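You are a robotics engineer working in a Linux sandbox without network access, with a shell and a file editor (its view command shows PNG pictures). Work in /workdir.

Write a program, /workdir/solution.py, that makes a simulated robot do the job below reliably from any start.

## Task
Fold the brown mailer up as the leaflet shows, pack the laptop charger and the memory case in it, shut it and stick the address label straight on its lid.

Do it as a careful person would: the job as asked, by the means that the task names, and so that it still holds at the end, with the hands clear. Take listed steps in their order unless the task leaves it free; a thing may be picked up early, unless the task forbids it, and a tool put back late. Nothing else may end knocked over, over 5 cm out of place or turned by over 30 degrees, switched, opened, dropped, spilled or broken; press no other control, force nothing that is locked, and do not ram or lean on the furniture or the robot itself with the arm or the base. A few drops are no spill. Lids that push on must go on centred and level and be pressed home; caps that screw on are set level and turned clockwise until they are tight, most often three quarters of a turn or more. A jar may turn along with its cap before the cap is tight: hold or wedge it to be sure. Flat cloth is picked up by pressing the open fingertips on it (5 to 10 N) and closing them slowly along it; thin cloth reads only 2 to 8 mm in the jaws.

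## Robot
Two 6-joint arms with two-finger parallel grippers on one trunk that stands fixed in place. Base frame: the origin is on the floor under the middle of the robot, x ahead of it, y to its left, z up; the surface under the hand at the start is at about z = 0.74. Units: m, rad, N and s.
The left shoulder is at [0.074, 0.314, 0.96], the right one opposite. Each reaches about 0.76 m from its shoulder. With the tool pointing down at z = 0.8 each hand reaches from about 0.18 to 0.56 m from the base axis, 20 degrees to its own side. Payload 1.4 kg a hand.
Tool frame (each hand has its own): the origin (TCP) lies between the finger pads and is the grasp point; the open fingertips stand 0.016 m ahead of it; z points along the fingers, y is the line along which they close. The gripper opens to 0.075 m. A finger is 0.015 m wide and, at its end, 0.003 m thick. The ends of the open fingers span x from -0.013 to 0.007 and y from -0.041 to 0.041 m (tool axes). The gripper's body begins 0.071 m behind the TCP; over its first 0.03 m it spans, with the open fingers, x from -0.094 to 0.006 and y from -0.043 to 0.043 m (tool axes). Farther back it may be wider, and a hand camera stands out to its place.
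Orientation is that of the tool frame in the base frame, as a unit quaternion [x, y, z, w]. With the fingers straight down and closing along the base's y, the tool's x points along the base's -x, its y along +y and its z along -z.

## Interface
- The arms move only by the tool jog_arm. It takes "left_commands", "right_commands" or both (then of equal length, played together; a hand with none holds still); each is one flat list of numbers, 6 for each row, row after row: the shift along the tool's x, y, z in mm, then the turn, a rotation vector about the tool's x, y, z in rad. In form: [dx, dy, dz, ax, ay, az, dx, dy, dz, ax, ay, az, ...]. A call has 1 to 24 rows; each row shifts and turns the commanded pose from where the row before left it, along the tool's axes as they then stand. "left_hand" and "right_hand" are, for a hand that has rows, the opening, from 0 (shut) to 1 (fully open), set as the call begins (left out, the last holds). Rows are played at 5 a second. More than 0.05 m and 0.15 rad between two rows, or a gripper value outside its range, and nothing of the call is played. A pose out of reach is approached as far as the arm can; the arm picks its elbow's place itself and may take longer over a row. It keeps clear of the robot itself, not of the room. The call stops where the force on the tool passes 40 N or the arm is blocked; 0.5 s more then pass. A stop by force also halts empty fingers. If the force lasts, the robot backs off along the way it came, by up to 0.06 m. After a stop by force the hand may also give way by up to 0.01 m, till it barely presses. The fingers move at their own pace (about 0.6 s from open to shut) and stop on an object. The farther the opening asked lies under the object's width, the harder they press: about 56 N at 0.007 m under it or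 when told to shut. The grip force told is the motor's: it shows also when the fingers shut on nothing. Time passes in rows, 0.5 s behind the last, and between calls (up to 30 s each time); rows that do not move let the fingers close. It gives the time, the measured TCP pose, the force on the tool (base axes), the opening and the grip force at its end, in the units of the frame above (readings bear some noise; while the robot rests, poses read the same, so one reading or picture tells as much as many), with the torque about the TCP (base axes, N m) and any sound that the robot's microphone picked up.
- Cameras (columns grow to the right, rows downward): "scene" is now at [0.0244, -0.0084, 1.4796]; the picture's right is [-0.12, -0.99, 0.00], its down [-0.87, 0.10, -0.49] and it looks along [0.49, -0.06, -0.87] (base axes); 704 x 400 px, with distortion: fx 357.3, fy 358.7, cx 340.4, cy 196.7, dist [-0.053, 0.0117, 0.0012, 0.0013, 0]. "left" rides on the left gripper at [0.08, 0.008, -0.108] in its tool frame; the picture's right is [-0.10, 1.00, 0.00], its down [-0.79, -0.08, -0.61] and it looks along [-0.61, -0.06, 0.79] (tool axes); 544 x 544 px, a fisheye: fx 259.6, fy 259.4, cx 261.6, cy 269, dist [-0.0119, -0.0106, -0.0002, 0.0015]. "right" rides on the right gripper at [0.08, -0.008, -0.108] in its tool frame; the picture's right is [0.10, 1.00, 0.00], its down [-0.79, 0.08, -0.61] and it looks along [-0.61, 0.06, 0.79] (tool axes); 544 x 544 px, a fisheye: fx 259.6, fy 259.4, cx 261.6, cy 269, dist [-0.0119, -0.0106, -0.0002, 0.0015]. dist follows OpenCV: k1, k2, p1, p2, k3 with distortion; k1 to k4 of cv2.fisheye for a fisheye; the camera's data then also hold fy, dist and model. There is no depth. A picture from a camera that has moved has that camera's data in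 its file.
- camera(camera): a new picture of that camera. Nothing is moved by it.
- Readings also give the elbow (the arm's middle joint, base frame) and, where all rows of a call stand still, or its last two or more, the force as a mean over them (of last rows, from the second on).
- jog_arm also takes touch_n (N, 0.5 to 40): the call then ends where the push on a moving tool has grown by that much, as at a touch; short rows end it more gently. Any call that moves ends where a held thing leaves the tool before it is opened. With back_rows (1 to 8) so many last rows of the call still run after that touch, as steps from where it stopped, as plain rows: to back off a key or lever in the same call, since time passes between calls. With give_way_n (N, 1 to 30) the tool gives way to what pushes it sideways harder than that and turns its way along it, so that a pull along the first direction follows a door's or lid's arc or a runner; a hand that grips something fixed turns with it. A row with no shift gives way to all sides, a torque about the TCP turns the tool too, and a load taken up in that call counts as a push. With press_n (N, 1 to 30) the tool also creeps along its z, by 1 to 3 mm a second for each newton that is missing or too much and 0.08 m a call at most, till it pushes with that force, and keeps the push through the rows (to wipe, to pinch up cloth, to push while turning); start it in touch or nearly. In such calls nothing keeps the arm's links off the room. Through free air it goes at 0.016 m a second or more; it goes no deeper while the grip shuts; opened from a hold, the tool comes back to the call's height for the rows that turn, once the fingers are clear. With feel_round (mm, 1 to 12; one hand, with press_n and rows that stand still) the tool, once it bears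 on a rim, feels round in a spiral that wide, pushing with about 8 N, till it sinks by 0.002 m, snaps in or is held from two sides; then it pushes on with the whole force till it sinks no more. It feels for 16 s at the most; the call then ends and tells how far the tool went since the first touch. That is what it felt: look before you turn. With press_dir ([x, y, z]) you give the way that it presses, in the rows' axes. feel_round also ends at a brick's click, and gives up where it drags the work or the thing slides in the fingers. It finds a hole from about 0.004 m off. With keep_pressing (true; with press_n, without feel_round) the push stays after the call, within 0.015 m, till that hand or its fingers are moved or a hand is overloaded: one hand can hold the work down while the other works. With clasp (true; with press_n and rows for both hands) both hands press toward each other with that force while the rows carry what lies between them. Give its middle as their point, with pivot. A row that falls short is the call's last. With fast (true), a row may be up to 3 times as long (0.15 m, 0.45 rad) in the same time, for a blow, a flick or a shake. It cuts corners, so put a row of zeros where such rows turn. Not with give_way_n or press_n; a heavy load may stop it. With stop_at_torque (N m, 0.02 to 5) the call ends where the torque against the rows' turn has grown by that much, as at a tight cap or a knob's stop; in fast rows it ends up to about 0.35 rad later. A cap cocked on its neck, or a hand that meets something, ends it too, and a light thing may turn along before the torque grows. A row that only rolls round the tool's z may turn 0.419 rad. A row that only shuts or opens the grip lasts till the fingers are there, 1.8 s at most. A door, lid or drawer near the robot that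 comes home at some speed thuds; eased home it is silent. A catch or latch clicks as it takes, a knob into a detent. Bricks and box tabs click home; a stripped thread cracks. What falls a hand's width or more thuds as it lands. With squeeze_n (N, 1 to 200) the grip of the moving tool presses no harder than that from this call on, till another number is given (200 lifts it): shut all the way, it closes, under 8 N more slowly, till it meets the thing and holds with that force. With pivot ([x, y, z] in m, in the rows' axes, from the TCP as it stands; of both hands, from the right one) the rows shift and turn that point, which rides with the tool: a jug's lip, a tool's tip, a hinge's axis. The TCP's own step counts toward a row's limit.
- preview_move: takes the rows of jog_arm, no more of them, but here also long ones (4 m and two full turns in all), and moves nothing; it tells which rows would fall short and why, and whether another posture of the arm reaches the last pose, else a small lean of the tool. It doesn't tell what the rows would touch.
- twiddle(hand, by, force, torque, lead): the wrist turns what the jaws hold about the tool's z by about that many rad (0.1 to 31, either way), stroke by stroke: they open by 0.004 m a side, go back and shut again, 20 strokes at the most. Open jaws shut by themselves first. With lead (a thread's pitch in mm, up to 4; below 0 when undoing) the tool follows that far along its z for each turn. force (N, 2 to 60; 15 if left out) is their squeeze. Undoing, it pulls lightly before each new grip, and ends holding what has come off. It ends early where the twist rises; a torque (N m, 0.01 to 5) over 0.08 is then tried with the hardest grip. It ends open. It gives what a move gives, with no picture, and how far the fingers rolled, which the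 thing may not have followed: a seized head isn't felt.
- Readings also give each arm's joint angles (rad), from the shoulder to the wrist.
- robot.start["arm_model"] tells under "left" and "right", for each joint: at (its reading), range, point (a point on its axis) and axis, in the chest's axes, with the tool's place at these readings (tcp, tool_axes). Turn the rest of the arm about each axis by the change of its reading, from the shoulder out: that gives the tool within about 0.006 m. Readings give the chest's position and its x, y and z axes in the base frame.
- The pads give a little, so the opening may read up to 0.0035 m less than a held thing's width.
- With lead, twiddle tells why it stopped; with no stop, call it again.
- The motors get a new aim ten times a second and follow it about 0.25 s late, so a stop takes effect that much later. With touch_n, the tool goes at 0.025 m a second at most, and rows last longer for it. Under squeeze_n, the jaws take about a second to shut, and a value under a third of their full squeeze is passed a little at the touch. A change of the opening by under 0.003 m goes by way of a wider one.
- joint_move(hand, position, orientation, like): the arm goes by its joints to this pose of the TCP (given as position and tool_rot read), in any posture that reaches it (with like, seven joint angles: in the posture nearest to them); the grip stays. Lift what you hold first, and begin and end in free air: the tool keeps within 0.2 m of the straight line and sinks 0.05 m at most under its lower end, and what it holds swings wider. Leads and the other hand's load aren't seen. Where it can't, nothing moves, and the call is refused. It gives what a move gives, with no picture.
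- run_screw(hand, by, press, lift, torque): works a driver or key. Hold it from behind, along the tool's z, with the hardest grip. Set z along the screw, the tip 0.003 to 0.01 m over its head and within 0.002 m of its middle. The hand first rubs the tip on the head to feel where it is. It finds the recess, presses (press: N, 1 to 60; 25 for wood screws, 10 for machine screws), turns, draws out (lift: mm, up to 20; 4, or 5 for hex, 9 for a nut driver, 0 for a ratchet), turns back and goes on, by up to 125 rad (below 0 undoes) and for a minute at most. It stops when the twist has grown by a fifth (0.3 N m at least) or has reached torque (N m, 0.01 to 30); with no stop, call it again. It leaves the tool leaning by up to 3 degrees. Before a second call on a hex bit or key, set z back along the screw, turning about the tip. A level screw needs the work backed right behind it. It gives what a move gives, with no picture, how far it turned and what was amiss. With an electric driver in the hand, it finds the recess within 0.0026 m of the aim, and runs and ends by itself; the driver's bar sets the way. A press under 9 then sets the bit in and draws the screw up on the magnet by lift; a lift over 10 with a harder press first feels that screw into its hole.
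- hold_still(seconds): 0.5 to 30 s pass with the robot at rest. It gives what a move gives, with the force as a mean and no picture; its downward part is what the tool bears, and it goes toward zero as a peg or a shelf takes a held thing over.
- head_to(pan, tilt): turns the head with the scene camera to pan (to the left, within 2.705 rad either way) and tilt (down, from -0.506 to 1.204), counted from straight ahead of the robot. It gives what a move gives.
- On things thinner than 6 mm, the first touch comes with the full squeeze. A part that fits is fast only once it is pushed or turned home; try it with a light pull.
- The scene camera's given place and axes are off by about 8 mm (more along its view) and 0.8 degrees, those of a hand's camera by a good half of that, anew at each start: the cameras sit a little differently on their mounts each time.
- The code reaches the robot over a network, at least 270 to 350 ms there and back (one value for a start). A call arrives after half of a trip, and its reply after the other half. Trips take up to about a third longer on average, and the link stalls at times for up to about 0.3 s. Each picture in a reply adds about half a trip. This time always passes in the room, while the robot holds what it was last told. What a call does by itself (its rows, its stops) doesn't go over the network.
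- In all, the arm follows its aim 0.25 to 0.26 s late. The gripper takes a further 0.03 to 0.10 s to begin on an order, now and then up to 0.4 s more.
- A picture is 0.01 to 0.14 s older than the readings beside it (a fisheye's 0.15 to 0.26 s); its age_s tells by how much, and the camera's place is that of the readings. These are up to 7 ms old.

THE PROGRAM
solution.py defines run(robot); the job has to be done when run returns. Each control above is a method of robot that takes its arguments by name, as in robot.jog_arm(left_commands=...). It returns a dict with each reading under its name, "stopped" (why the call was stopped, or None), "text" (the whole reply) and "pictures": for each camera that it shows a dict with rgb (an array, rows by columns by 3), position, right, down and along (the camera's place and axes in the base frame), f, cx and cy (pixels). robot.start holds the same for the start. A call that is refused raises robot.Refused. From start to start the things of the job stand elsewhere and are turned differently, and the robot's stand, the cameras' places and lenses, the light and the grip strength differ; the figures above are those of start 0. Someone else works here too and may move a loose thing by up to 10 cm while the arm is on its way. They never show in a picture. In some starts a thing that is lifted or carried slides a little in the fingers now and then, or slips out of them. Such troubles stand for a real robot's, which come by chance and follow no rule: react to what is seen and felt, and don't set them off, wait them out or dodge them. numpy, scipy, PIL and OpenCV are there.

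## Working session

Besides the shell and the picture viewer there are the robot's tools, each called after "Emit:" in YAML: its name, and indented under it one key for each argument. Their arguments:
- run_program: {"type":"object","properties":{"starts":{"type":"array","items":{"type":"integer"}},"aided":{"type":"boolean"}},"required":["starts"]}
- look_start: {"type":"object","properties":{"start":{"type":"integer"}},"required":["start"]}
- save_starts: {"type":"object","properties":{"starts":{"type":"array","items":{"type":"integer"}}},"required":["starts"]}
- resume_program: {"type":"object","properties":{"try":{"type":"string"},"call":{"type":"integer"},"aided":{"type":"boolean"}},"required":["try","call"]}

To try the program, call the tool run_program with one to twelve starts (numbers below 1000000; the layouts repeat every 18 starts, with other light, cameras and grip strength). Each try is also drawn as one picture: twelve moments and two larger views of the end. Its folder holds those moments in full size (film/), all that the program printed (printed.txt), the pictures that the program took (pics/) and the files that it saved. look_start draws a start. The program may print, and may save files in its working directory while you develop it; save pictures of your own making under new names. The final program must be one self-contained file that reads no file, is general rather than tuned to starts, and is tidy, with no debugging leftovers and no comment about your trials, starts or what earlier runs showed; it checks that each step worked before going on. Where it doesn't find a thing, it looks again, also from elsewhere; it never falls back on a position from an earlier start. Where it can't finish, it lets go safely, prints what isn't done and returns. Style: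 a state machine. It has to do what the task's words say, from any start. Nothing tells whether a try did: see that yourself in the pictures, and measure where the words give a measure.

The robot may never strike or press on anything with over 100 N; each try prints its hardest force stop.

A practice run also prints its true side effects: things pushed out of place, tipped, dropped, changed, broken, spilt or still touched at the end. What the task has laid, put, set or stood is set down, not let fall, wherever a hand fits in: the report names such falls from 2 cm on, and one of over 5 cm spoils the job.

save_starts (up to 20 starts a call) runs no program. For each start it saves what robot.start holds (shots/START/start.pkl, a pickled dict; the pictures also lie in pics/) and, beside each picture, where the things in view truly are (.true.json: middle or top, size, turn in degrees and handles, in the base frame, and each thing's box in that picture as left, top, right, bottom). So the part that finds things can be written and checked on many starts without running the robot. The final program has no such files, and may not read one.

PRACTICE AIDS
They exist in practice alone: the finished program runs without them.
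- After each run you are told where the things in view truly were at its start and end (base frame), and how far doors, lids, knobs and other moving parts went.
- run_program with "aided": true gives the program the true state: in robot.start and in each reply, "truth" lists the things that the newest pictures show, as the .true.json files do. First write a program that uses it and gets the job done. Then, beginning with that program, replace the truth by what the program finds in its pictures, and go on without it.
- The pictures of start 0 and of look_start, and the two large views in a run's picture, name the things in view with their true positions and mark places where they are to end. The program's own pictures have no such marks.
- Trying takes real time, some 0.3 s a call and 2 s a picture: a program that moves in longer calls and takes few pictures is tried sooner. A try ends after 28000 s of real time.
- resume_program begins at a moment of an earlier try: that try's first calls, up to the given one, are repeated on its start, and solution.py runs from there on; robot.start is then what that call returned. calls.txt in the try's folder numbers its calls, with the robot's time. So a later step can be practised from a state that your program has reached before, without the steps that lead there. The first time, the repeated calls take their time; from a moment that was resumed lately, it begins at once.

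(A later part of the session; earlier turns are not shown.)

```bash
cd /workdir; cat dev/arm.py dev/rig.py dev/place.py dev/dbg.py
```

```text
# ---------------------------------------------------------------- the arms
TIP = np.array([0.001, 0, 0.016])
CORNER = np.array([0.006, 0, 0.016])    # the tip's lowest edge when the hand leans to its camera's side
PALM = np.array([0.006, 0, -0.071])     # the front edge of the gripper's body
HULL = np.array([(x, y, z) for y in (-43, 43) for x, z in ((6, -71), (-97, -71), (-75, -150))]
                + [(104, y, z) for y in (-20, 20) for z in (-104, -142)]) / 1000
CUBE = 0.045 * slab([(-1, -1), (-1, 1), (1, 1), (1, -1)], -1, 1)
STIFFNESS = np.array([80, 80, 80, 30, 11.5, 10.0])
LEAD = 0.125        # the robot drops a command that lies much farther than this from the tool
STRETCHED = 0.6     # the elbow is kept bent by this much
FRICTION = np.array([0.2, 0.36, 0.25, 0.08, 0.04, 0.035])


class Arm:
    """One arm: the pose last commanded, and a model of how the true pose differs from the one read."""

    def __init__(self, start, hand):
        self.hand = hand
        self.side = 1 if hand == "left" else -1
        self.chain = Chain(start, hand)
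        self.errors = np.zeros(22)      # joint offsets (6), compliances (4), the camera's seat (6), the arm's foot (6)
        self.ahead = self.chain.inverse(frame([0.4, 0.3 * self.side, 0.85], DOWN), self.chain.at)[0]
        self.seat = inv(tool_pose(start, hand)) @ Picture(start["pictures"][hand]).pose
        self.read(start)
        self.rest()

    def rest(self):
        """The command lies where the arm is."""
        self.command, self.aimed, self.lead = self.reading, self.q, np.zeros(6)

    def hangs_free(self):
        """In free air the arm rests where it was aimed. If it does not, a stop has shifted the command."""
        gap = inv(self.chain.forward(self.aimed)[0]) @ self.reading
        if np.linalg.norm(gap[:3, 3]) > 0.0028 or np.linalg.norm(logrot(gap[:3, :3])) > 0.016:
            say('resync', self.hand, gap[:3, 3] * 1000)
            self.command, self.aimed = self.chain.forward(self.q + self.lead)[0], self.q

    def leading(self, angles):
        """Commands that run ahead of these angles by as much as friction holds the joints back."""
        commands = []
        for q in angles:
            self.lead = np.clip(self.lead + 6 * (q - self.aimed), -FRICTION / STIFFNESS, FRICTION / STIFFNESS)
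            self.aimed = q
            commands.append(q + self.lead)
        return commands

    def read(self, reply):
        self.reading = tool_pose(reply, self.hand)
        angles = np.array(reply[self.hand + "_joint angles"])[self.chain.used]
        self.q = self.chain.inverse(self.reading, angles)[0]
        self.force = np.array(reply[self.hand + "_ft_force"])
        self.torque = np.array(reply[self.hand + "_wrist_torque"])
        self.width = reply[self.hand + "_gripper_width"]
        self.squeeze = reply[self.hand + "_gripper_force"]

    def loads(self, q):
        """Torque of the arm's own weight about each joint."""
        T, points, axes = self.chain.forward(q)
        masses = [(1, 1.5, (points[1] + points[2]) / 2), (2, 1.0, (points[2] + points[3]) / 2),
                  (3, 0.5, points[4]), (5, 1.0, apply(T, [-0.044, 0, -0.11]))]
        torque = np.zeros(6)
        for last, mass, at in masses:
            arm = at - points[:last + 1]
            torque[:last + 1] += 9.81 * mass * (axes[:last + 1, 1] * arm[:, 0] - axes[:last + 1, 0] * arm[:, 1])
        return torque

    def bend(self, q, errors=None):
        errors = self.errors if errors is None else errors
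        return errors[:6] + np.r_[0, errors[6:10], 0] * self.loads(q)

    def foot(self, errors=None):
        errors = self.errors if errors is None else errors
        return frame(self.chain.points[0]) @ twist(errors[16:]) @ frame(-self.chain.points[0])

    def true_pose(self, q=None, errors=None):
        q = self.q if q is None else q
        return self.foot(errors) @ self.chain.forward(q + self.bend(q, errors))[0]

    def error_ahead(self, errors):
        """How far the tool lies off its reading straight ahead of the shoulder, where the readings are at their best."""
        return (self.true_pose(self.ahead, errors) - self.chain.forward(self.ahead)[0])[:3, 3]

    def camera_pose(self, q=None, errors=None):
        errors = self.errors if errors is None else errors
        return self.true_pose(q, errors) @ self.seat @ twist(errors[10:16])

    def solve(self, goal, q):
        """Motor angles that truly put the tool at the goal, and how far it is missed."""
        limits = self.chain.range + [0.04, -0.04]
        limits[2, 0] = STRETCHED
        bend = self.bend(q)
        true, miss = self.chain.inverse(inv(self.foot()) @ goal, q + bend, limits + bend[:, None])
        return true - self.bend(true - bend), miss

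    def pushing(self, pose, force, point=TIP):
        """The pose to aim at so that the soft arm rests at the given one while that point pushes with that force."""
        q = self.solve(pose, self.aimed)[0]
        T, points, axes = self.chain.forward(q)
        yielding = np.cross(axes, apply(T, point) - points) @ force / STIFFNESS
        lead = np.linalg.norm((self.chain.forward(q + yielding)[0] - T)[:3, 3])
        return self.true_pose(q + yielding * LEAD / max(lead, LEAD))

    def bodies(self):
        """Blocks that together hold the arm and its hand."""
        joints, tool = self.chain.forward(self.q)[1], self.true_pose()
        return [apply(tool, HULL), apply(tool, np.r_[HULL[:2], HULL[3:5], slab([(0, -0.045), (0, 0.045)], 0, 0.016)])] + [
            np.r_[a + CUBE, b + CUBE] for a, b in zip(joints[2:], joints[3:])]

    @property
    def goal(self):
        """The true pose that the present command stands for."""
        return self.true_pose(self.aimed)


ERROR_MEAN = np.r_[[0] * 6, 0.0003, 0, 0.0095, 0.0038, [0] * 10, -0.019, 0]
ERROR_SPREAD = np.r_[[0.005] * 3, [0.06] * 3, 0.0005, 0.0005, 0.0015, 0.0015, [0.003] * 3, [0.004] * 3,
                     [0.015] * 3, [0.004] * 3]


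def calibrate(arms, box, views):
    """Fits both arms' errors and the blank's pose to hand pictures: (arm, angles, camera in box, information)."""
    weights = [np.linalg.cholesky(np.linalg.inv(4 * np.linalg.inv(H) + np.diag([4e-4] * 3 + [2e-3] * 3) ** 2)).T
               for *_, H in views]
    mean = np.r_[0, 0, 0, ERROR_MEAN, ERROR_MEAN]
    spread = np.r_[0.015, 0.015, 0.03, ERROR_SPREAD, ERROR_SPREAD]

    def unpack(x):
        return box @ twist([x[0], x[1], 0, 0, 0, x[2]]), dict(zip(HANDS, (x[3:25], x[25:])))

    def residual(x):
        moved, errors = unpack(x)
        gaps = [inv(moved @ seen) @ arm.camera_pose(q, errors[arm.hand]) for arm, q, seen, _ in views]
        return np.concatenate([w @ np.r_[g[:3, 3], logrot(g[:3, :3])] for w, g in zip(weights, gaps)]
                              + [(x - mean) / spread] + [arms[h].error_ahead(errors[h]) / 0.002 for h in HANDS])

    x = least_squares(residual, mean, x_scale=spread, max_nfev=8).x
    x = least_squares(residual, x, x_scale=spread, loss="soft_l1", f_scale=2.0, max_nfev=6).x
    fitted, errors = unpack(x)
    for h in HANDS:
        arms[h].errors = errors[h]
    return fitted, np.abs(residual(x)[:6 * len(views)]).reshape(-1, 6).max(1)


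LOST = "left the tool"
YIELD = np.array([4, 4, 4, 2, 1.2, 0.8]) / STIFFNESS


class Rig:
    """The robot, moved by true poses of its tools, and what it knows of the table."""

    def __init__(self, robot):
        self.robot = robot
        self.arms = {h: Arm(robot.start, h) for h in HANDS}
        self.reply = robot.start
        self.seat = np.eye(4)                       # how the scene camera sits off its given pose
        self.seen = self.floor = None               # the last sight of the scene, and the floor in it
        self.box = self.place = None                # where the mailer is, and where it is worked on
        self.folds = dict.fromkeys(CREASED, 0.0)
        self.things = {}
        self.grip_side = 0                          # the bearing of the hand's camera while it holds the label
        self.tries = Counter()

    @property
    def rise(self):
        """The lid's angle over the box."""
        return 180 - self.folds["L"] - self.folds["B"]

    def note(self, reply):
        self.reply = reply
        for arm in self.arms.values():
            arm.read(reply)
        return reply

    def wait(self, seconds=0.5):
        return self.note(self.robot.hold_still(seconds=seconds))

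    def at(self, hand, tip, axes, finger=0.0, push=None, point=TIP):
        """The pose with the fingertip at that place (mm, box frame), pushing with that force.

        Everything is given as for the right hand, and mirrored for the left. finger: the tip's offset along the tool's y.
        """
        flip = np.array([-self.arms[hand].side, 1, 1])
        place = (np.asarray(tip, float) - axes @ (1000 * point + [0, finger, 0])) / 1000
        pose = self.box @ frame(flip * place, flip[:, None] * axes * flip[[1, 0, 2]])
        return pose if push is None else self.arms[hand].pushing(pose, self.box[:3, :3] @ (flip * push), point)

    def tip(self, hand, finger=0.0, point=TIP):
        """Where the fingertip is, in the terms of at()."""
        arm = self.arms[hand]
        return 1000 * apply(inv(self.box) @ arm.true_pose(), point - [0, arm.side * finger / 1000, 0]) * [-arm.side, 1, 1]

    def heard(self, sound):
        return any(line.startswith("heard") and sound in line for line in self.reply["text"].split("\n"))

    def picture(self, camera):
        return Picture(self.robot.camera(camera=camera)["pictures"][camera])

    def move(self, paths, speed=0.2, grip=None, rest=0, carrying=False, **options):
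        """Leads each hand through its true poses, the hands in step. Gives the reason if it was stopped."""
        paths = {h: [self.arms[h].goal] + list(p) for h, p in paths.items()}
        legs = max(len(p) for p in paths.values()) - 1
        paths = {h: p + p[-1:] * (legs + 1 - len(p)) for h, p in paths.items()}
        angles = {h: [self.arms[h].aimed] for h in paths}
        step, turn = min(speed / 5, 0.036), min(0.05 + speed * 0.4, 0.11)
        for k in range(legs):
            gaps = [inv(p[k]) @ p[k + 1] for p in paths.values()]
            n = max(max(np.linalg.norm(g[:3, 3]) / step, np.linalg.norm(logrot(g[:3, :3])) / turn) for g in gaps)
            n = max(1, int(np.ceil(n - 1e-3)))
            for h, p in paths.items():
                for i in range(1, n + 1):
                    q, miss = self.arms[h].solve(blend(p[k], p[k + 1], i / n), angles[h][-1])
                    if miss > 0.003 and i == n: say('MISS', h, k, round(miss * 1000), q * 57.3)
                    if miss > 0.025:
                        raise Trouble(f"the {h} hand cannot reach {np.round(p[k + 1][:3, 3], 3)}")
                    angles[h].append(q)
        angles = self.smoothed(angles, rest)
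        total = len(next(iter(angles.values()))) - 1
        size = int(np.ceil(total / np.ceil(total / 24)))
        for first in range(0, total, size):
            aims = {h: arm.goal for h, arm in self.arms.items()}
            stopped = self.play({h: q[first + 1:first + size + 1] for h, q in angles.items()}, grip or {}, options)
            if stopped and LOST in stopped and not carrying:
                # Card slipping from between the fingers is no fault: both hands take up what they were doing.
                done = min(first + int(re.search(r"in row (\d+)", self.reply["text"]).group(1)), total)
                left = {h: [arm.true_pose(q) for q in angles[h][done:]] if h in angles else [aims[h]]
                        for h, arm in self.arms.items()}
                return self.move(left, speed, grip, **options)
            if stopped:
                return stopped
        return None

    def allows(self, hand, q):
        """Whether the robot would let the arm take these angles."""
        arm = self.arms[hand]
        step = inv(arm.command) @ arm.chain.forward(q)[0]
        row = [float(v) for v in np.r_[step[:3, 3] * 1000, logrot(step[:3, :3])]]
        return "every row is in reach" in self.robot.preview_move(**{hand + "_commands": row})["text"]

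    def follow(self, hand, pose, **options):
        """Moves on to the pose against a springy load, aiming past it by as much as the arm has given way so far."""
        arm = self.arms[hand]
        aim = arm.solve(pose, arm.aimed)[0] + np.clip(arm.aimed - arm.q, -YIELD, YIELD)
        return self.move({hand: [arm.true_pose(aim)]}, **options)

    def smoothed(self, angles, rest):
        """The rows of angles with long steps split up, and rows at rest added."""
        rows = {h: q[:1] for h, q in angles.items()}
        for steps in zip(*(zip(q, q[1:]) for q in angles.values())):
            gaps = [inv(self.arms[h].chain.forward(a)[0]) @ self.arms[h].chain.forward(b)[0] for h, (a, b) in zip(angles, steps)]
            n = 1 + int(max(max(np.linalg.norm(g[:3, 3]) / 0.04, np.linalg.norm(logrot(g[:3, :3])) / 0.12) for g in gaps))
            for h, (a, b) in zip(angles, steps):
                rows[h] += list(np.linspace(a, b, n + 1)[1:])
        return {h: q + q[-1:] * rest for h, q in rows.items()}

    def play(self, angles, grip, options):
        """One call of jog_arm, which also keeps track of where the commands now lie."""
        call, poses = dict(options), {}
        for h, qs in angles.items():
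            arm = self.arms[h]
            poses[h] = [arm.command] + [arm.chain.forward(q)[0] for q in arm.leading(qs)]
            steps = [inv(a) @ b for a, b in zip(poses[h], poses[h][1:])]
            call[h + "_commands"] = [float(v) for d in steps for v in np.r_[d[:3, 3] * 1000, logrot(d[:3, :3])]]
            if h in grip:
                call[h + "_hand"] = float(np.clip(grip[h] / 0.075, 0, 1))
        reply = self.note(self.robot.jog_arm(**call))
        short = [h for h in angles if f"{h} hand out of reach" in reply["text"]]
        for h, arm in self.arms.items():
            if reply["stopped"] or h in short:
                arm.rest()
            elif h in angles:
                arm.command = poses[h][-1]
        return reply["stopped"] or ("out of reach" if short else None)


def facing(camera, out=0.0, back=0.0):
    """Tool axes in the box frame: fingers down, the camera towards that bearing, the wrist leaning out and back."""
    return ry(out) @ rx(back) @ rz(camera + 180) @ DOWN


class Trouble(Exception):
    """A step did not work."""


# ---------------------------------------------------------------- getting ready
def park(rig, hands=HANDS):
    """Takes the hands up and out of the scene camera's view."""
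    def way(arm):
        return [frame([np.clip(0.25 - arm.goal[0, 3], 0, 0.04), 0, np.clip(0.9 - arm.goal[2, 3], 0, 0.06)]) @ arm.goal, frame([0.28, arm.side * 0.42, 1.0], DOWN)]

    for _ in range(3):
        if not hands:
            return
        stopped = rig.move({h: way(rig.arms[h]) for h in hands})
        astray = [h for h in hands if stopped or np.linalg.norm((rig.arms[h].command - rig.arms[h].reading)[:3, 3]) > 0.02]
        for h in hands:
            rig.arms[h].hangs_free()
        hands = astray


def drag(rig, goal, y=35):
    """Slides the flat blank to the goal with a fingertip on each side wall."""
    start, axes, spot = rig.box, facing(0, 5, 0), np.array([132, y, 0])

    def poses(box, z, push=None):
        rig.box = box
        return {h: rig.at(h, spot + [0, 0, z], axes, push=push) for h in HANDS}

    def pulling(s, pull):
        here, ahead = poses(blend(start, goal, s), 3), poses(blend(start, goal, s + 0.01), 3)
        return {h: rig.arms[h].pushing(here[h], pull * unit(ahead[h][:3, 3] - here[h][:3, 3]) + [0, 0, -10]) for h in HANDS}

    def go(steps, **options):
        rig.move({h: [step[h] for step in steps] for h in HANDS}, **options)

    go([poses(start, 120), poses(start, 30)], grip=dict.fromkeys(HANDS, 0))
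    go([poses(start, z) for z in (20, 13, 8, 4, 0, -4)] + [poses(start, 3, (0, 0, -10))], speed=0.06)
    go([pulling(s, 4.5) for s in np.linspace(0, 1, 5)], speed=0.08, rest=1)
    aims, ends = {h: arm.goal for h, arm in rig.arms.items()}, poses(goal, 3)
    for _ in range(2):
        show(rig, 'dragged', *HANDS)
        lags = {h: (ends[h] - arm.true_pose())[:3, 3] * [1, 1, 0] for h, arm in rig.arms.items()}
        aims = {h: frame(np.clip(1.3 * lags[h], -0.02, 0.02)) @ aims[h] for h in HANDS}
        go([aims], speed=0.06, rest=1)
    show(rig, 'dragged', *HANDS)
    here = {h: arm.true_pose() for h, arm in rig.arms.items()}
    go([here, {h: frame([0, 0, 0.03]) @ here[h] for h in HANDS}, poses(goal, 120)], speed=0.15)


# From the blank's middle, for the left hand: the tool's x and y and its height, then its yaw, pitch and roll.
SHOWINGS = [((0.02, 0.08, 0.87), 0, 0, 0), ((-0.02, 0.02, 0.81), 45, 0, 0), ((0.02, 0.0, 0.81), 0, -20, 0),
            ((0.04, 0.04, 0.82), -90, -20, 0), ((0.06, 0.03, 0.82), -120, 0, 0), ((-0.02, 0.12, 0.81), -30, 20, 0),
            ((-0.02, 0.12, 0.81), -30, 0, -25)]


def calibrate_hands(rig):
    """Learns where the tools truly are from the hand cameras' views of the flat blank. Tells whether there were enough."""
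    views = []
    for hand, arm in rig.arms.items():
        s = arm.side
        for (x, y, z), yaw, pitch, roll in SHOWINGS:
            pose = frame([rig.box[0, 3] + x, rig.box[1, 3] + s * y, z], rz(s * yaw) @ ry(pitch) @ rx(-s * roll) @ DOWN)
            try:
                rig.move({hand: [pose]}, rest=1)
            except Trouble:
                continue
            picture = rig.picture(hand)
            camera, information, share = fit_blank(picture, inv(rig.box) @ picture.pose)
            if share > 0.45:
                views.append((arm, arm.q, camera, information))
        rig.move({hand: [frame([0.33, s * 0.28, 0.92], DOWN)]}, grip={hand: 0})
        if sum(view[0] is arm for view in views) < 4:
            return False
    rig.box, misfit = calibrate(rig.arms, rig.box, views)
    say('cal', rig.box[:3, 3] * 1000, misfit)
    return np.median(misfit) < 3


def ready(rig, hands=HANDS):
    rig.move({h: [stand_by(rig, h)] for h in hands})
    for h in hands:
        rig.arms[h].hangs_free()


import pickle, time, os, sys, traceback
np.set_printoptions(precision=1, suppress=True, linewidth=200)
LOG = []; DEFL = []; PICS = None
class Counted:
    def __init__(s, robot, n=0): s._r = robot; s.n = n; s.start = robot.start; s.Refused = robot.Refused; s.truth = robot.start.get('truth')
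    def __getattr__(s, k):
        f = getattr(s._r, k)
        def g(**a):
            s.n += 1
            r = f(**a)
            if r.get('truth'): s.truth = list({t['name']: t for t in (s.truth or []) + r['truth']}.values())
            return r
        return g
OUT = []; HIDE = ()
def say(*a):
    OUT.append(' '.join(str(x) for x in a)); open('out.txt','a').write(OUT[-1]+'\n')
def extras(r):
    return [l[:60] for l in r['text'].split('\n') if not l.startswith(('left_','right_','chest','head','t:')) and 'joints allow' not in l and not l.startswith('stops so far')]
SHORT = {'front wall':'F','back wall':'B','lid':'L','tuck flap':'T'}
for _a in ('left','right'):
    for _n,_k in (('front ear','fe'),('back ear','be'),('outer wall','o'),('wall top','t'),('inner wall','i'),('lid wing','w')): SHORT[_a+' '+_n] = _a[0]+_k
def angles(rig, thr=1.5):
    T = rig.robot.truth or []
    s = ' '.join(sorted(f"{SHORT[t['name'][13:]]}={t['now']:.0f}" for t in T if t['name'][13:] in SHORT and 'now' in t and abs(t['now'])>thr and SHORT[t['name'][13:]] not in HIDE))
    for t in T:
        if t['name']=='brown mailer': s += f" |{t['centre'][0]*1000:.0f},{t['centre'][1]*1000:.0f},{t['yaw']:.0f}" + (f" tilt{t['tilt']}" if t['tilt']>1 else '')
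    return s
def show(rig, tag='', *hands, pic=False):
    o = f"#{rig.robot.n} {tag}"
    for h in hands:
        a = rig.arms[h]; F = (rig.box[:3,:3].T@a.force)*[-a.side,1,1]
        o += f" {h[0]}({','.join(f'{x:.0f}' for x in rig.tip(h))})F({','.join(f'{x:.0f}' for x in F)})w{a.width*1000:.0f}"
    say(o, angles(rig), *extras(rig.reply))
    if pic and PICS: shot(rig, hands[0] if PICS=='hand' else PICS, tag)
_play = Rig.play
def _logged(self, angles, grip, options):
    q0 = {h: self.arms[h].q for h in angles}
    r = _play(self, angles, grip, options)
    for h in angles: a = self.arms[h]; DEFL.append(dict(h=h, n=getattr(self.robot,'n',0), q0=q0[h], path=np.array(angles[h]), lead=a.lead, q=a.q, F=a.force, M=self.reply[h+'_wrist_torque']))
    return r
Rig.play = _logged
def shot(rig, c, tag=''):
    p = rig.robot.camera(camera=c)
    LOG.append(dict(cam=c, tag=tag, n=rig.robot.n, pic=p['pictures'][c], truth=p.get('truth'), q={h:a.q for h,a in rig.arms.items()}, w={h:a.width for h,a in rig.arms.items()}, box=getattr(rig,'box',None)))
    return Picture(p['pictures'][c])
def state(rig):
    d = {k:v for k,v in rig.__dict__.items() if k not in ('robot','arms')}
    d['tries'] = {k.__name__: v for k, v in rig.tries.items()}
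    d['seen'] = rig.seen and (rig.seen[0].__dict__, *rig.seen[1:])
    d['reply'] = {k:v for k,v in rig.reply.items() if k!='pictures'}
    return dict(rig=d, arms={h:{k:v for k,v in a.__dict__.items() if k!='chain'} for h,a in rig.arms.items()}, chains={h:a.chain.__dict__ for h,a in rig.arms.items()}, n=rig.robot.n)
def mark(rig, name):
    pickle.dump(state(rig), open(f'cp_{name}.pkl','wb')); say('MARK', name, rig.robot.n, 't', rig.reply['t'], time.strftime('%H:%M:%S')); pickle.dump(dict(log=LOG), open('log.pkl','wb'))
def restore(robot, path, cls=None):
    import glob
    ds = [pickle.load(open(p,'rb')) for p in glob.glob(path)]; ds = [d.get('state', d) for d in ds]
    def far(d):
        r = d['rig']['reply']
        return sum(np.abs(np.array(r[k]) - robot.start[k]).sum() for k in ('left_joint angles', 'right_joint angles') if k in robot.start) + 0.001 * abs(r['t'] - robot.start.get('t', 0))
    d = min(ds, key=far)
    say('resumed', d['n'], d['rig']['reply']['t'], robot.start.get('t'), far(d))
    rig = (cls or Rig).__new__(cls or Rig); rig.__dict__.update(d['rig']); rig.robot = Counted(robot, d['n']); rig.arms = {}
    rig.tries = Counter({globals()[k]: v for k, v in rig.tries.items() if k in globals()})
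    if rig.seen: p = Picture.__new__(Picture); p.__dict__.update(rig.seen[0]); rig.seen = (p, *rig.seen[1:])
    for h in HANDS:
        a = Arm.__new__(Arm); a.__dict__.update(d['arms'][h]); a.chain = Chain.__new__(Chain); a.chain.__dict__.update(d['chains'][h]); rig.arms[h] = a
    return rig
def run(robot):
    rig = restore(robot, RESUME) if RESUME else Rig(Counted(robot))
    try: go(rig)
    except Exception: say(traceback.format_exc()[-900:])
    finally: pickle.dump(dict(log=LOG, defl=DEFL, state=state(rig)), open('log.pkl','wb'))
Rig.picture = lambda self, c: shot(self, c, sys._getframe(2).f_code.co_name)
def fresh(): return {t['name']: t for t in LOG[-1]['truth'] or []}
def true_box(rig):
    t = {x['name']: x for x in rig.robot.truth}['brown mailer']
    return frame([t['centre'][0], t['centre'][1], TABLE], rz(t['yaw']))
def compare(rig, fit):
    T = fresh(); o = f"#{rig.robot.n} look q{fit.quality:.2f} |{rig.box[0,3]*1000:.0f},{rig.box[1,3]*1000:.0f},{yaw_of(rig.box):.0f}"
    if 'brown mailer' in T:
        d = inv(true_box(rig)) @ rig.box; o += f" err{d[0,3]*1000:.0f},{d[1,3]*1000:.0f},{yaw_of(d):.1f}" + (f" TILT{T['brown mailer']['tilt']}" if T['brown mailer']['tilt'] > 1 else '')
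    now = {SHORT[n[13:]]: t['now'] for n, t in T.items() if n[13:] in SHORT and 'now' in t}
    for k, v in rig.folds.items():
        if k[0] in 'lr' and k[1:] in LOCKED and rolled(rig.folds, k[0]) and abs(v - now.get(k, v)) < 9: continue
        if abs(v) > 3 or abs(now.get(k, 0)) > 3: o += f" {k}={v:.0f}" + (f"/{now[k]:.0f}" + '!' * int(abs(v - now[k]) > 9) if k in now else '')
    say(o)
def compare_thing(rig, name):
    t = fresh().get(name); p = rig.things[name]
    say(f"  {name[:6]} {p[0,3]*1000:.0f},{p[1,3]*1000:.0f},{yaw_of(p):.0f}", *([f"err{(p[:2,3]-t['centre'][:2])*1000} {(yaw_of(p)-t['yaw']+90)%180-90:.0f} z{t['centre'][2]} t{t['tilt']}"] if t else []))
def lab(rig):
    if rig.robot.truth: say(*[f"  label {apply(inv(true_box(rig)), t['centre'])*1000} y{t['yaw']-yaw_of(true_box(rig)):.0f} t{t['tilt']} {np.array(t['foot_top_z'])*1000-740}" for t in rig.robot.truth if 'address' in t['name']])
```

```bash
cd /workdir; cat dev/fold.py dev/pack.py
```

```text
# ---------------------------------------------------------------- folding
# Places are in mm in the box frame, written for the right hand (Rig.at mirrors them for the left).
OTHER = {"left": "right", "right": "left"}
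TOP = 1000 * CARD


def cs(deg):
    return np.cos(np.radians(deg)), np.sin(np.radians(deg))


def stand_by(rig, hand):
    return rig.at(hand, (230, -40, 170), facing(-30, 10))


def bear_down(rig, hand, force):
    """Presses down with that force from where the hand touches."""
    arm = rig.arms[hand]
    rig.move({hand: [arm.pushing(arm.true_pose(), np.array([0, 0, -force]))]}, speed=0.15)


def hold(rig, hand, spot, axes, force=22, over=100):
    """Pins the mailer to the table with the shut fingers."""
    x, y = spot
    rig.move({hand: [rig.at(hand, (x, y, over), axes)]}, grip={hand: 0})
    rig.move({hand: [rig.at(hand, (x, y, z), axes) for z in (22, 12, 5, -2)]}, speed=0.15)
    bear_down(rig, hand, force)
    show(rig, 'hold', hand)


def let_go(rig, hand, lift=100):
    """Takes the load off without shifting what the hand rests on, and lifts the hand."""
    here = rig.arms[hand].true_pose()
    rig.move({hand: [here, frame([0, 0, lift / 1000]) @ here]}, speed=0.15)


def nick(rig, hand, edge, camera, outward, length, force=26, lean=0):
    """Starts a crease: one fingertip pins the blank, the other pad takes the panel's edge, and the hand rolls.

    outward: the bearing from the crease to the edge, length: how far from the edge the blank is pinned.
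    """
    arm, way = rig.arms[hand], np.append(cs(outward), 0)
    finger, wide = np.sign(facing(camera)[:, 1] @ way), length + 9

    def pose(span, roll, force=force, z=0):
        axes = rz(outward) @ ry(-roll) @ facing(camera - outward, 0, lean)
        return rig.at(hand, np.append(edge, TOP + z) - length * way, axes, -finger * span / 2, (0, 0, -force))

    rig.move({hand: [pose(wide, -2, 0, z) for z in (90, 18, 9, 5, 2, 0, -2)]}, grip={hand: wide / 1000})
    rig.move({hand: [pose(wide, -0.5)]}, speed=0.12)
    show(rig, f'down {rig.tip(hand, finger * wide / 2)}', hand)
    rig.move({hand: [pose(length, -1)]}, grip={hand: 0}, rest=4, squeeze_n=15)
    show(rig, f"felt {arm.squeeze} {rig.tip(hand, finger * 500 * arm.width)}", hand, pic=True)
    if 1000 * arm.width > length - 12:
        rig.play({hand: [arm.solve(pose(length - 2, roll), arm.aimed)[0] for roll in (10, 26, 41)]}, {}, dict(fast=True))
        show(rig, f"roll {arm.squeeze}", hand, pic=True)
        rig.move({hand: [pose(length, roll) for roll in (30, 18)]}, grip={hand: wide / 1000}, squeeze_n=200)
    here = arm.true_pose()
    rig.move({hand: [here] + [frame([0, 0, z]) @ here for z in (0.004, 0.012, 0.1)]}, grip={hand: 0.075}, squeeze_n=200)
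    show(rig, 'nicked', hand)


def on_wall(side, x, angle, r, off):
    """The place r along the front (-1) or back (1) wall when it is raised by the angle, and off its outer face."""
    c, s = cs(angle)
    return np.array([x, side * (61.5 + r * c + off * s), 1.4 + r * s - off * c])


def wall_push(side, angle):
    c, s = cs(angle)
    return np.interp(angle, (10, 110, 144), (0, 5, 10)) * np.array([0, -side * s, c])


def raise_back(rig, hand):
    holder = OTHER[hand]

    def pose(tip, lean, yaw, roll, push=None):
        return rig.at(hand, tip, rz(yaw) @ facing(-90, lean) @ rz(roll), push=push)

    def behind(x, angle, r, *turns):
        return pose(on_wall(1, x, angle, r, 6), *turns, push=wall_push(1, angle) * min(1, 55 / r) ** 2)

    rig.move({hand: [rig.at(hand, (190, 100, 110), facing(-60, 30)), pose((185, 180, 50), 58, -28, 0)]}, grip={hand: 0})
    hold(rig, holder, (40, -36), facing(0, 0, 28), 26)
    rig.move({hand: [pose((165, 192, 5), 58, -28, 0)]}, speed=0.1)
    show(rig, 'beside', hand, pic=True)
    rig.move({hand: [pose((116, 198, 5), 58, -28, 0), behind(96, 7, 136, 60, -26, 4), behind(80, 10, 136, 60, -26, 6),
                     behind(72, 15, 134, 60, -24, 10)]}, speed=0.06)
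    show(rig, 'under', hand, pic=True)
    rig.move({hand: [behind(72, 28, 128, 64, -18, 22), behind(74, 50, 120, 70, -4, 35), behind(76, 70, 112, 70, 8, 25)]}, speed=0.1)
    show(rig, 'lift', hand, pic=True)
    rig.move({hand: [behind(74, 78, 90, 68, 12, 20), behind(70, 85, 58, 65, 12, 12)]}, speed=0.1)
    show(rig, 'slide', hand, pic=True)
    rig.move({hand: [behind(70, 100, 52, 60, 8, 0), behind(70, 118, 52, 55, 0, -8), behind(70, 144, 52, 52, -5, -15)]}, speed=0.1)
    show(rig, 'over', hand, holder, pic=True)
    rig.wait(20)
    show(rig, 'dwelt', hand)
    rig.move({hand: [pose(on_wall(1, 72, a, 54, 8), *turns) for a, *turns in ((115, 55, 0, -8), (90, 62, 10, 10), (62, 66, 10, 22))]}, speed=0.15)
    show(rig, 'eased', hand)
    rig.move({hand: [pose((185, 115, 70), 58, -5, 5), rig.at(hand, (230, 40, 130), facing(-60, 25)), stand_by(rig, hand)]}, speed=0.15)
    let_go(rig, holder, 120)
    rig.move({holder: [stand_by(rig, holder)]})
    show(rig, 'back done', hand, pic=True)


def raise_front(rig, hand, start):
    """The pad of the outer finger takes the wall's edge up by friction, then bends the wall far over."""
    holder = OTHER[hand]
    axes = facing(0, 30, 4)

    def ahead(z, y=-134):
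        return rig.at(hand, (76, y, z), axes, 37.5)

    def pad(angle, push=None, width=75):
        tip = on_wall(-1, 76, angle, 63, 1.4) - [0, 0, 12] if angle <= 90 else on_wall(-1, 76, angle, 53, 1.4)
        return rig.at(hand, np.maximum(tip, [0, -200, 4]), axes, width / 2, push)

    def lifting(angle):
        return pad(angle, (0, np.interp(angle, (15, 50, 90), (7.5, 6, 3)), np.interp(angle, (15, 50, 90), (2, 2, 0))))

    low = max(4, 63 * cs(start)[1] - 12)
    rig.move({hand: [ahead(100, -110), ahead(70)]}, grip={hand: 0.075})
    hold(rig, holder, (8, 15), facing(-90, 18, 20), 21, 120)
    rig.move({hand: [ahead(low + 16), ahead(low)]}, speed=0.1)
    rig.move({hand: [pad(start), pad(start, (0, 7.5, 0))]}, speed=0.05, rest=1)
    show(rig, f'before {rig.tip(hand, 37.5)}', hand, pic=True)
    rig.move({hand: [lifting(a) for a in np.linspace(start, 90, 7)]}, speed=0.05)
    show(rig, f'upright {rig.tip(hand, 37.5)}', hand, pic=True)
    rig.move({hand: [pad(100, wall_push(-1, 100), 54)]}, grip={hand: 0.054}, speed=0.08)
    rig.move({hand: [pad(a, wall_push(-1, a), 54) for a in (110, 120, 132, 144)]}, speed=0.08)
    show(rig, 'over', hand, holder, pic=True)
    rig.wait(25)
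    show(rig, 'dwelt', hand, pic=True)
    rig.move({hand: [pad(a, width=54) for a in (120, 100, 85, 70)] + [rig.at(hand, (85, -95, 100), axes, 27), stand_by(rig, hand)]}, speed=0.15)
    let_go(rig, holder, 130)
    show(rig, 'front done', hand, pic=True)


def hold_middle(rig, hand):
    hold(rig, hand, (15, 5), facing(-90, 18, 18), 22, 120)


def turn_ears(rig, hand):
    def behind(side, angle, axes, force=0.0, off=5, r=45):
        (c, s), (cw, sw) = cs(angle), cs(84)
        inward = np.array([0, -side * sw, cw])
        along, across = c * np.array([1, 0, 0]) + s * inward, c * inward - s * np.array([1, 0, 0])
        return rig.at(hand, on_wall(side, 95, 84, 20, 0) + r * along - off * across, axes, push=force * across)

    back = [(0, -90, 38, 0), (30, -90, 45, 10), (60, -90, 50, 22), (90, -95, 45, 30), (120, -105, 32, 33), (138, -115, 24, 33), (155, -115, 22, 33)]
    rig.move({hand: [rig.at(hand, (190, 70, 120), facing(-80, 30)), rig.at(hand, (162, 92, 70), facing(-90, 38)),
                     behind(1, 0, facing(-90, 38), off=22)]}, grip={hand: 0})
    show(rig, 'behind', hand, pic=True)
    rig.move({hand: [behind(1, a, facing(*turns), a / 70) for a, *turns in back]}, speed=0.1, rest=5)
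    show(rig, 'back ear', hand, pic=True)
    rig.move({hand: [behind(1, a, facing(-110, 28, 30)) for a in (135, 115, 90, 65)] + [rig.at(hand, (140, 0, 85), facing(-120, 20, 15))]}, speed=0.15)
    front = [(0, -150, 10, 8), (30, -145, 12, 10), (60, -130, 15, 10), (90, -115, 18, 6), (120, -100, 16, 2), (138, -90, 12, 0), (150, -90, 12, 0)]
    rig.move({hand: [rig.at(hand, (150, -90, 85), facing(-150, 10, 5)), behind(-1, 0, facing(-150, 10, 5), off=24)]})
    show(rig, 'ahead', hand, pic=True)
    rig.move({hand: [behind(-1, a, facing(*turns), a / 70) for a, *turns in front]}, speed=0.1, rest=5)
    show(rig, 'front ear', hand, pic=True)
    rig.move({hand: [behind(-1, a, facing(-90, 15, 8), r=42) for a in (135, 115, 90, 65)] + [rig.at(hand, (150, -20, 100), facing(-90, 12, 8))]}, speed=0.15)
    show(rig, 'ears done', hand)


def straighten_walls(rig, hand):
    """Turning the ears leaves both walls leaning out; a push sets them up again."""
    def behind(tip, lean, yaw, roll, push=None):
        return rig.at(hand, tip, rz(yaw) @ facing(-90, lean) @ rz(roll), push=push)

    def ahead(tip, push=None):
        return rig.at(hand, tip, facing(-150, 10, 5), push=push)

    clear = ahead(on_wall(-1, 76, 55, 56, 16))
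    rig.move({hand: [ahead((110, -90, 100)), ahead((80, -114, 80)), clear]}, grip={hand: 0})
    rig.move({hand: [ahead(on_wall(-1, 76, 92, 45, 6), (0, 2, 0))]}, speed=0.08, rest=3)
    show(rig, 'front up', hand, pic=True)
    rig.move({hand: [ahead((76, -90, 48)), ahead((90, -90, 100))]})
    way = [rig.at(hand, (190, 100, 110), facing(-60, 30)), behind((160, 130, 60), 58, -5, 5), behind(on_wall(1, 75, 60, 50, 12), 62, 8, 15)]
    rig.move({hand: [rig.at(hand, (190, 0, 120), facing(-90, 20))] + way})
    rig.move({hand: [behind(on_wall(1, 75, 92, 50, 6), 62, 8, 10, (0, -2, 0))]}, speed=0.08, rest=3)
    show(rig, 'back up', hand, pic=True)
    rig.move({hand: way[::-1]})
    show(rig, 'straight', hand)


# The inner fingertip's x and z, the opening, the hand's lean outward and backward, and its push.
ROLL = [(92, 110, 60, 45, 24, (-1, 0)), (76, 104, 60, 48, 24, (-0.7, -0.5)), (63, 94, 60, 45, 24, (-0.7, -1)),
        (53, 80, 60, 36, 25, (-1, -1.5)), (50, 66, 57, 26, 27, (-1, -2)), (51, 50, 52, 20, 30, (-1, -3)),
        (55, 37, 47, 14, 34, (-1, -3)), (63, 28, 38, 8, 38, (-1, -3)), (73, 24, 28, 4, 41, (-1, -2)),
        (82, 23, 19, 0, 44, (-1, -1))]


def roll_side(rig, hand, curled):
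    def inner(x, z, lean, width=0, push=(0, 0), back=22):
        return rig.at(hand, (x, 24, z), facing(-90, lean, back), width / 2, (push[0], 0, push[1]))

    if curled:
        rig.move({hand: [inner(150, 140, 40, 60), inner(135, 92, 45, 60)]}, grip={hand: 0.06})
    else:
        rig.move({hand: [inner(225, 100, 15), inner(245, 35, 30), inner(240, 4, 35)]}, grip={hand: 0})
        rig.move({hand: [inner(218, 4, 35, push=(-1.5, 0))]}, speed=0.08)
        show(rig, 'under', hand)
        arc = [(98 + r * c, r * s, (-s, c)) for (c, s), r in zip(map(cs, (15, 30, 45, 60, 75)), (116, 114, 113, 113, 112))]
        rig.move({hand: [inner(x, z, 35, push=push) for x, z, push in arc[:3]]}, speed=0.1)
        show(rig, 'arc', hand)
        for (x, z, push), width, lean in zip(arc[3:], (30, 60), (38, 42)):
            rig.move({hand: [inner(x, z, lean, width, push)]}, grip={hand: width / 1000})
    for x, z, width, lean, back, push in ROLL[2 * curled:]:
        rig.move({hand: [inner(x, z, lean, width, push, back)]}, grip={hand: width / 1000}, speed=0.1)
    rig.move({hand: [inner(90, 22, 0, 10, back=45)]}, grip={hand: 0.009}, speed=0.06, rest=2)
    show(rig, f'shut {rig.tip(hand, 0, PALM)}', hand)
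    clicked = press_home(rig, hand)
    rig.move({hand: [rig.arms[hand].true_pose()]})
    rig.move({hand: [inner(95, 22, 0, back=46)]}, grip={hand: 0.034}, rest=1)
    rig.move({hand: [inner(95, 85, 0, back=28), rig.at(hand, (110, -10, 120), facing(-90, 10, 15))]})
    show(rig, 'side done', hand)
    return clicked


def press_home(rig, hand):
    """With the rolled wall between the fingers, the edge of the palm pushes its top down until the tabs click."""
    arm, force = rig.arms[hand], 10
    x, y, _ = rig.tip(hand, point=PALM)
    for _ in range(10):
        pose = rig.at(hand, (x, y, 72), facing(-90, 0, 45), push=(-0.1 * force, 0, -force), point=PALM)
        stopped = rig.move({hand: [pose]}, speed=0.05, rest=6)
        show(rig, f'press {force:.0f} {rig.tip(hand, 0, PALM)} {arm.width*1000:.1f} {arm.squeeze}', hand)
        if rig.heard("click"):
            return True
        force += -2 if stopped else np.clip(0.6 * (37 - np.linalg.norm(arm.force)), 1, 6)
    return False


# ---------------------------------------------------------------- packing
BERTH = {CHARGER: (-22, 24, 8), CASE: (30, -23, -8)}    # place in the box, and the hand's lean off the nearer wall
STAGES = ((-292, -72), (-256, 100))                     # beside the blank, where no folding hand comes down


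def lifted(pose, mm):
    return frame([0, 0, mm / 1000]) @ pose


def yaw_of(pose):
    return np.degrees(np.arctan2(pose[1, 0], pose[0, 0]))


def reach(arm, poses, margin=0.08):
    """The arm's angles at the last pose, if it goes through all of them at ease and clear of the robot's platform."""
    q, start = arm.aimed, arm.goal
    for pose in poses:
        hull = apply(pose, HULL)
        if ((hull[:, 0] < 0.19) & (hull[:, 2] < 0.91)).any():
            return None
        for s in (0.25, 0.5, 0.75, 1):
            q, miss = arm.solve(blend(start, pose, s), q)
            if miss > 0.01:
                return None
        if miss > 0.001 or q[2] < 0.8 or np.abs(q[:, None] - arm.chain.range).min() < margin:
            return None
        start = pose
    return q


def reachable(rig, hand, poses, margin=0.08):
    q = reach(rig.arms[hand], poses, margin)
    return q is not None and rig.allows(hand, q)


def grasp_on(turn, pitch=0, roll=0):
    """The tool's pose in an item's frame, with the jaws across the item."""
    height = 0.004 + 0.018 * np.sin(np.radians(abs(roll)))
    return frame([0, 0, height], rz(turn) @ ry(pitch) @ rx(roll) @ DOWN) @ frame(-TIP)


def choose_carry(rig, item, spot):
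    """The most upright grasp that the arm reaches, and the goal nearest in heading to the spot's that goes with it."""
    leans = [(pitch, roll) for pitch in range(-30, 31, 10) for roll in range(-12, 13, 6)]
    for pitch, roll in sorted(leans, key=lambda lean: abs(lean[0]) / 12 + abs(lean[1]) / 4):
        grasps = [(turn, grasp_on(turn, pitch, roll)) for turn in (0, 180)]
        grasps = [(turn, g) for turn, g in grasps if reachable(rig, "left", [lifted(item @ g, 70), item @ g])]
        for heading in (0, 180, 30, -30, 150, 60, -60, 120, 90, -90):
            for turn, grasp in grasps:
                goal = spot @ frame(R=rz(turn + heading))
                if reachable(rig, "left", [lifted(item @ grasp, 34), goal @ grasp]):
                    return grasp, goal
    return None, None


def draw_closer(rig, name):
    """Slides an item that the jaws cannot get round towards the middle of the table, with the shut fingertips on its top."""
    arm, top = rig.arms["left"], lifted(rig.things[name], SIZE[name][2])[:3, 3]
    way = unit([0.4 - top[0], 0.3 - top[1], 0])

    def pose(axes, along, z):
        return frame(top + (along * way + [0, 0, z]) / 1000, axes) @ frame(-TIP)

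    for axes in (ry(30 * np.sign(way[0])) @ rz(turn) @ DOWN for turn in (0, -90, -45, 45)):
        if reachable(rig, "left", [pose(axes, 50, 80), pose(axes, 5, 0)]):
            rig.move({"left": [pose(axes, 50, 80), pose(axes, 10, 25)]}, grip={"left": 0})
            rig.move({"left": [pose(axes, 5, z) for z in (14, 7, 2, -3)]}, speed=0.06)
            rig.move({"left": [arm.pushing(pose(axes, along, 0), pull * way + [0, 0, -8]) for along, pull in ((5, 0), (10, 3), (70, 3))]}, speed=0.06, rest=2)
            show(rig, 'drawn', "left")
            return let_go(rig, "left", 80)
    raise Trouble(f"the {name} lies out of reach")


def gap(a, size_a, b, size_b):
    """How far apart (mm) two rectangles on the table are; below zero if they overlap."""
    def along(one, size_one, other, size_other):
        corners = apply(inv(one) @ other, np.array([(x, y, 0) for x in (-1, 1) for y in (-1, 1)]) * size_other / 2000)
        return np.max(np.maximum(corners.min(0), -corners.max(0))[:2] * 1000 - np.array(size_one[:2]) / 2)

    return max(along(a, size_a, b, size_b), along(b, size_b, a, size_a))


def holds(rig, name):
    return abs(1000 * rig.arms["left"].width - SIZE[name][1]) < 7


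def in_box(box, pose, name):
    return (np.abs(apply(inv(box), body_of(name, pose))[:, :2]) < [0.094, 0.064]).all()


def hover(rig, name, grasp):
    """Takes the open hand over the item for a close look. Gives what look_closely gives."""
    rig.move({"left": [lifted(rig.things[name] @ grasp, 70)]}, grip={"left": 0.075}, rest=1)
    return look_closely(rig, "left", name)


def pick_up(rig, name, take, height):
    """Grips the item and lifts it. Tells whether it is in the fingers."""
    rig.move({"left": [lifted(take, z) for z in (35, 22, 14, 8, 3, 0)]}, speed=0.1, rest=1)
    if (rig.arms["left"].true_pose() - take)[2, 3] > 0.005:
        show(rig, 'BLOCKED', "left")
        return False
    rig.move({"left": [take]}, grip={"left": 0}, rest=3)
    show(rig, 'gripped', "left")
    if holds(rig, name):
        rig.move({"left": [lifted(take, z) for z in (4, 12, height)]}, speed=0.12, carrying=True)
    return holds(rig, name)


def set_down(rig, name, way, put):
    """Carries the item through the poses of the way and lowers it. Tells whether it stayed in the fingers."""
    if holds(rig, name):
        rig.move({"left": way}, speed=0.15, carrying=True)
        show(rig, 'carried', "left")
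    if holds(rig, name):
        rig.move({"left": [lifted(put, z) for z in (18, 10, 4, 0, -2)]}, speed=0.08, carrying=True)
        show(rig, 'down', "left")
    return holds(rig, name)


def release(rig, name):
    here = rig.arms["left"].true_pose()
    if holds(rig, name):
        rig.move({"left": [here]}, grip={"left": (SIZE[name][1] + 5) / 1000}, rest=2)
    rig.move({"left": [here @ frame([0, 0, -z]) for z in (0.008, 0.025, 0.09)]}, speed=0.12)


def move_item(rig, name, spot):
    """Carries the item low over the table to the spot, or as near to its heading as the grasp allows."""
    for _ in range(3):
        grasp, goal = choose_carry(rig, rig.things[name], spot)
        if grasp is None:
            return draw_closer(rig, name)
        shift = hover(rig, name, grasp)
        if shift is None:
            return
        if shift < 12:
            if pick_up(rig, name, rig.things[name] @ grasp, 34) and set_down(rig, name, [lifted(goal @ grasp, 34)], goal @ grasp):
                rig.things[name] = goal
            return release(rig, name)


def pack_item(rig, name):
    """Carries the item from beside the box to its berth."""
    x, y, lean = BERTH[name]
    turn = 180 * (abs(yaw_of(inv(rig.box) @ rig.things[name])) > 90)
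    grasp = frame(R=rz(turn)) @ frame([0, 0, 0.007], rx(lean) @ DOWN) @ frame(-TIP)
    shift = hover(rig, name, grasp)
    if shift is None or shift > 15:
        return
    berth = rig.box @ frame([x / 1000, y / 1000, CARD], rz(turn))
    above = berth @ grasp @ frame([0, 0, -0.088])
    way = [frame(rig.box[:3, :3] @ [aside, -0.01, 0]) @ above for aside in (-0.275 - x / 1000, 0)] + [above]
    if pick_up(rig, name, rig.things[name] @ grasp, 88) and set_down(rig, name, way, berth @ grasp):
        rig.things[name] = berth
    release(rig, name)
```

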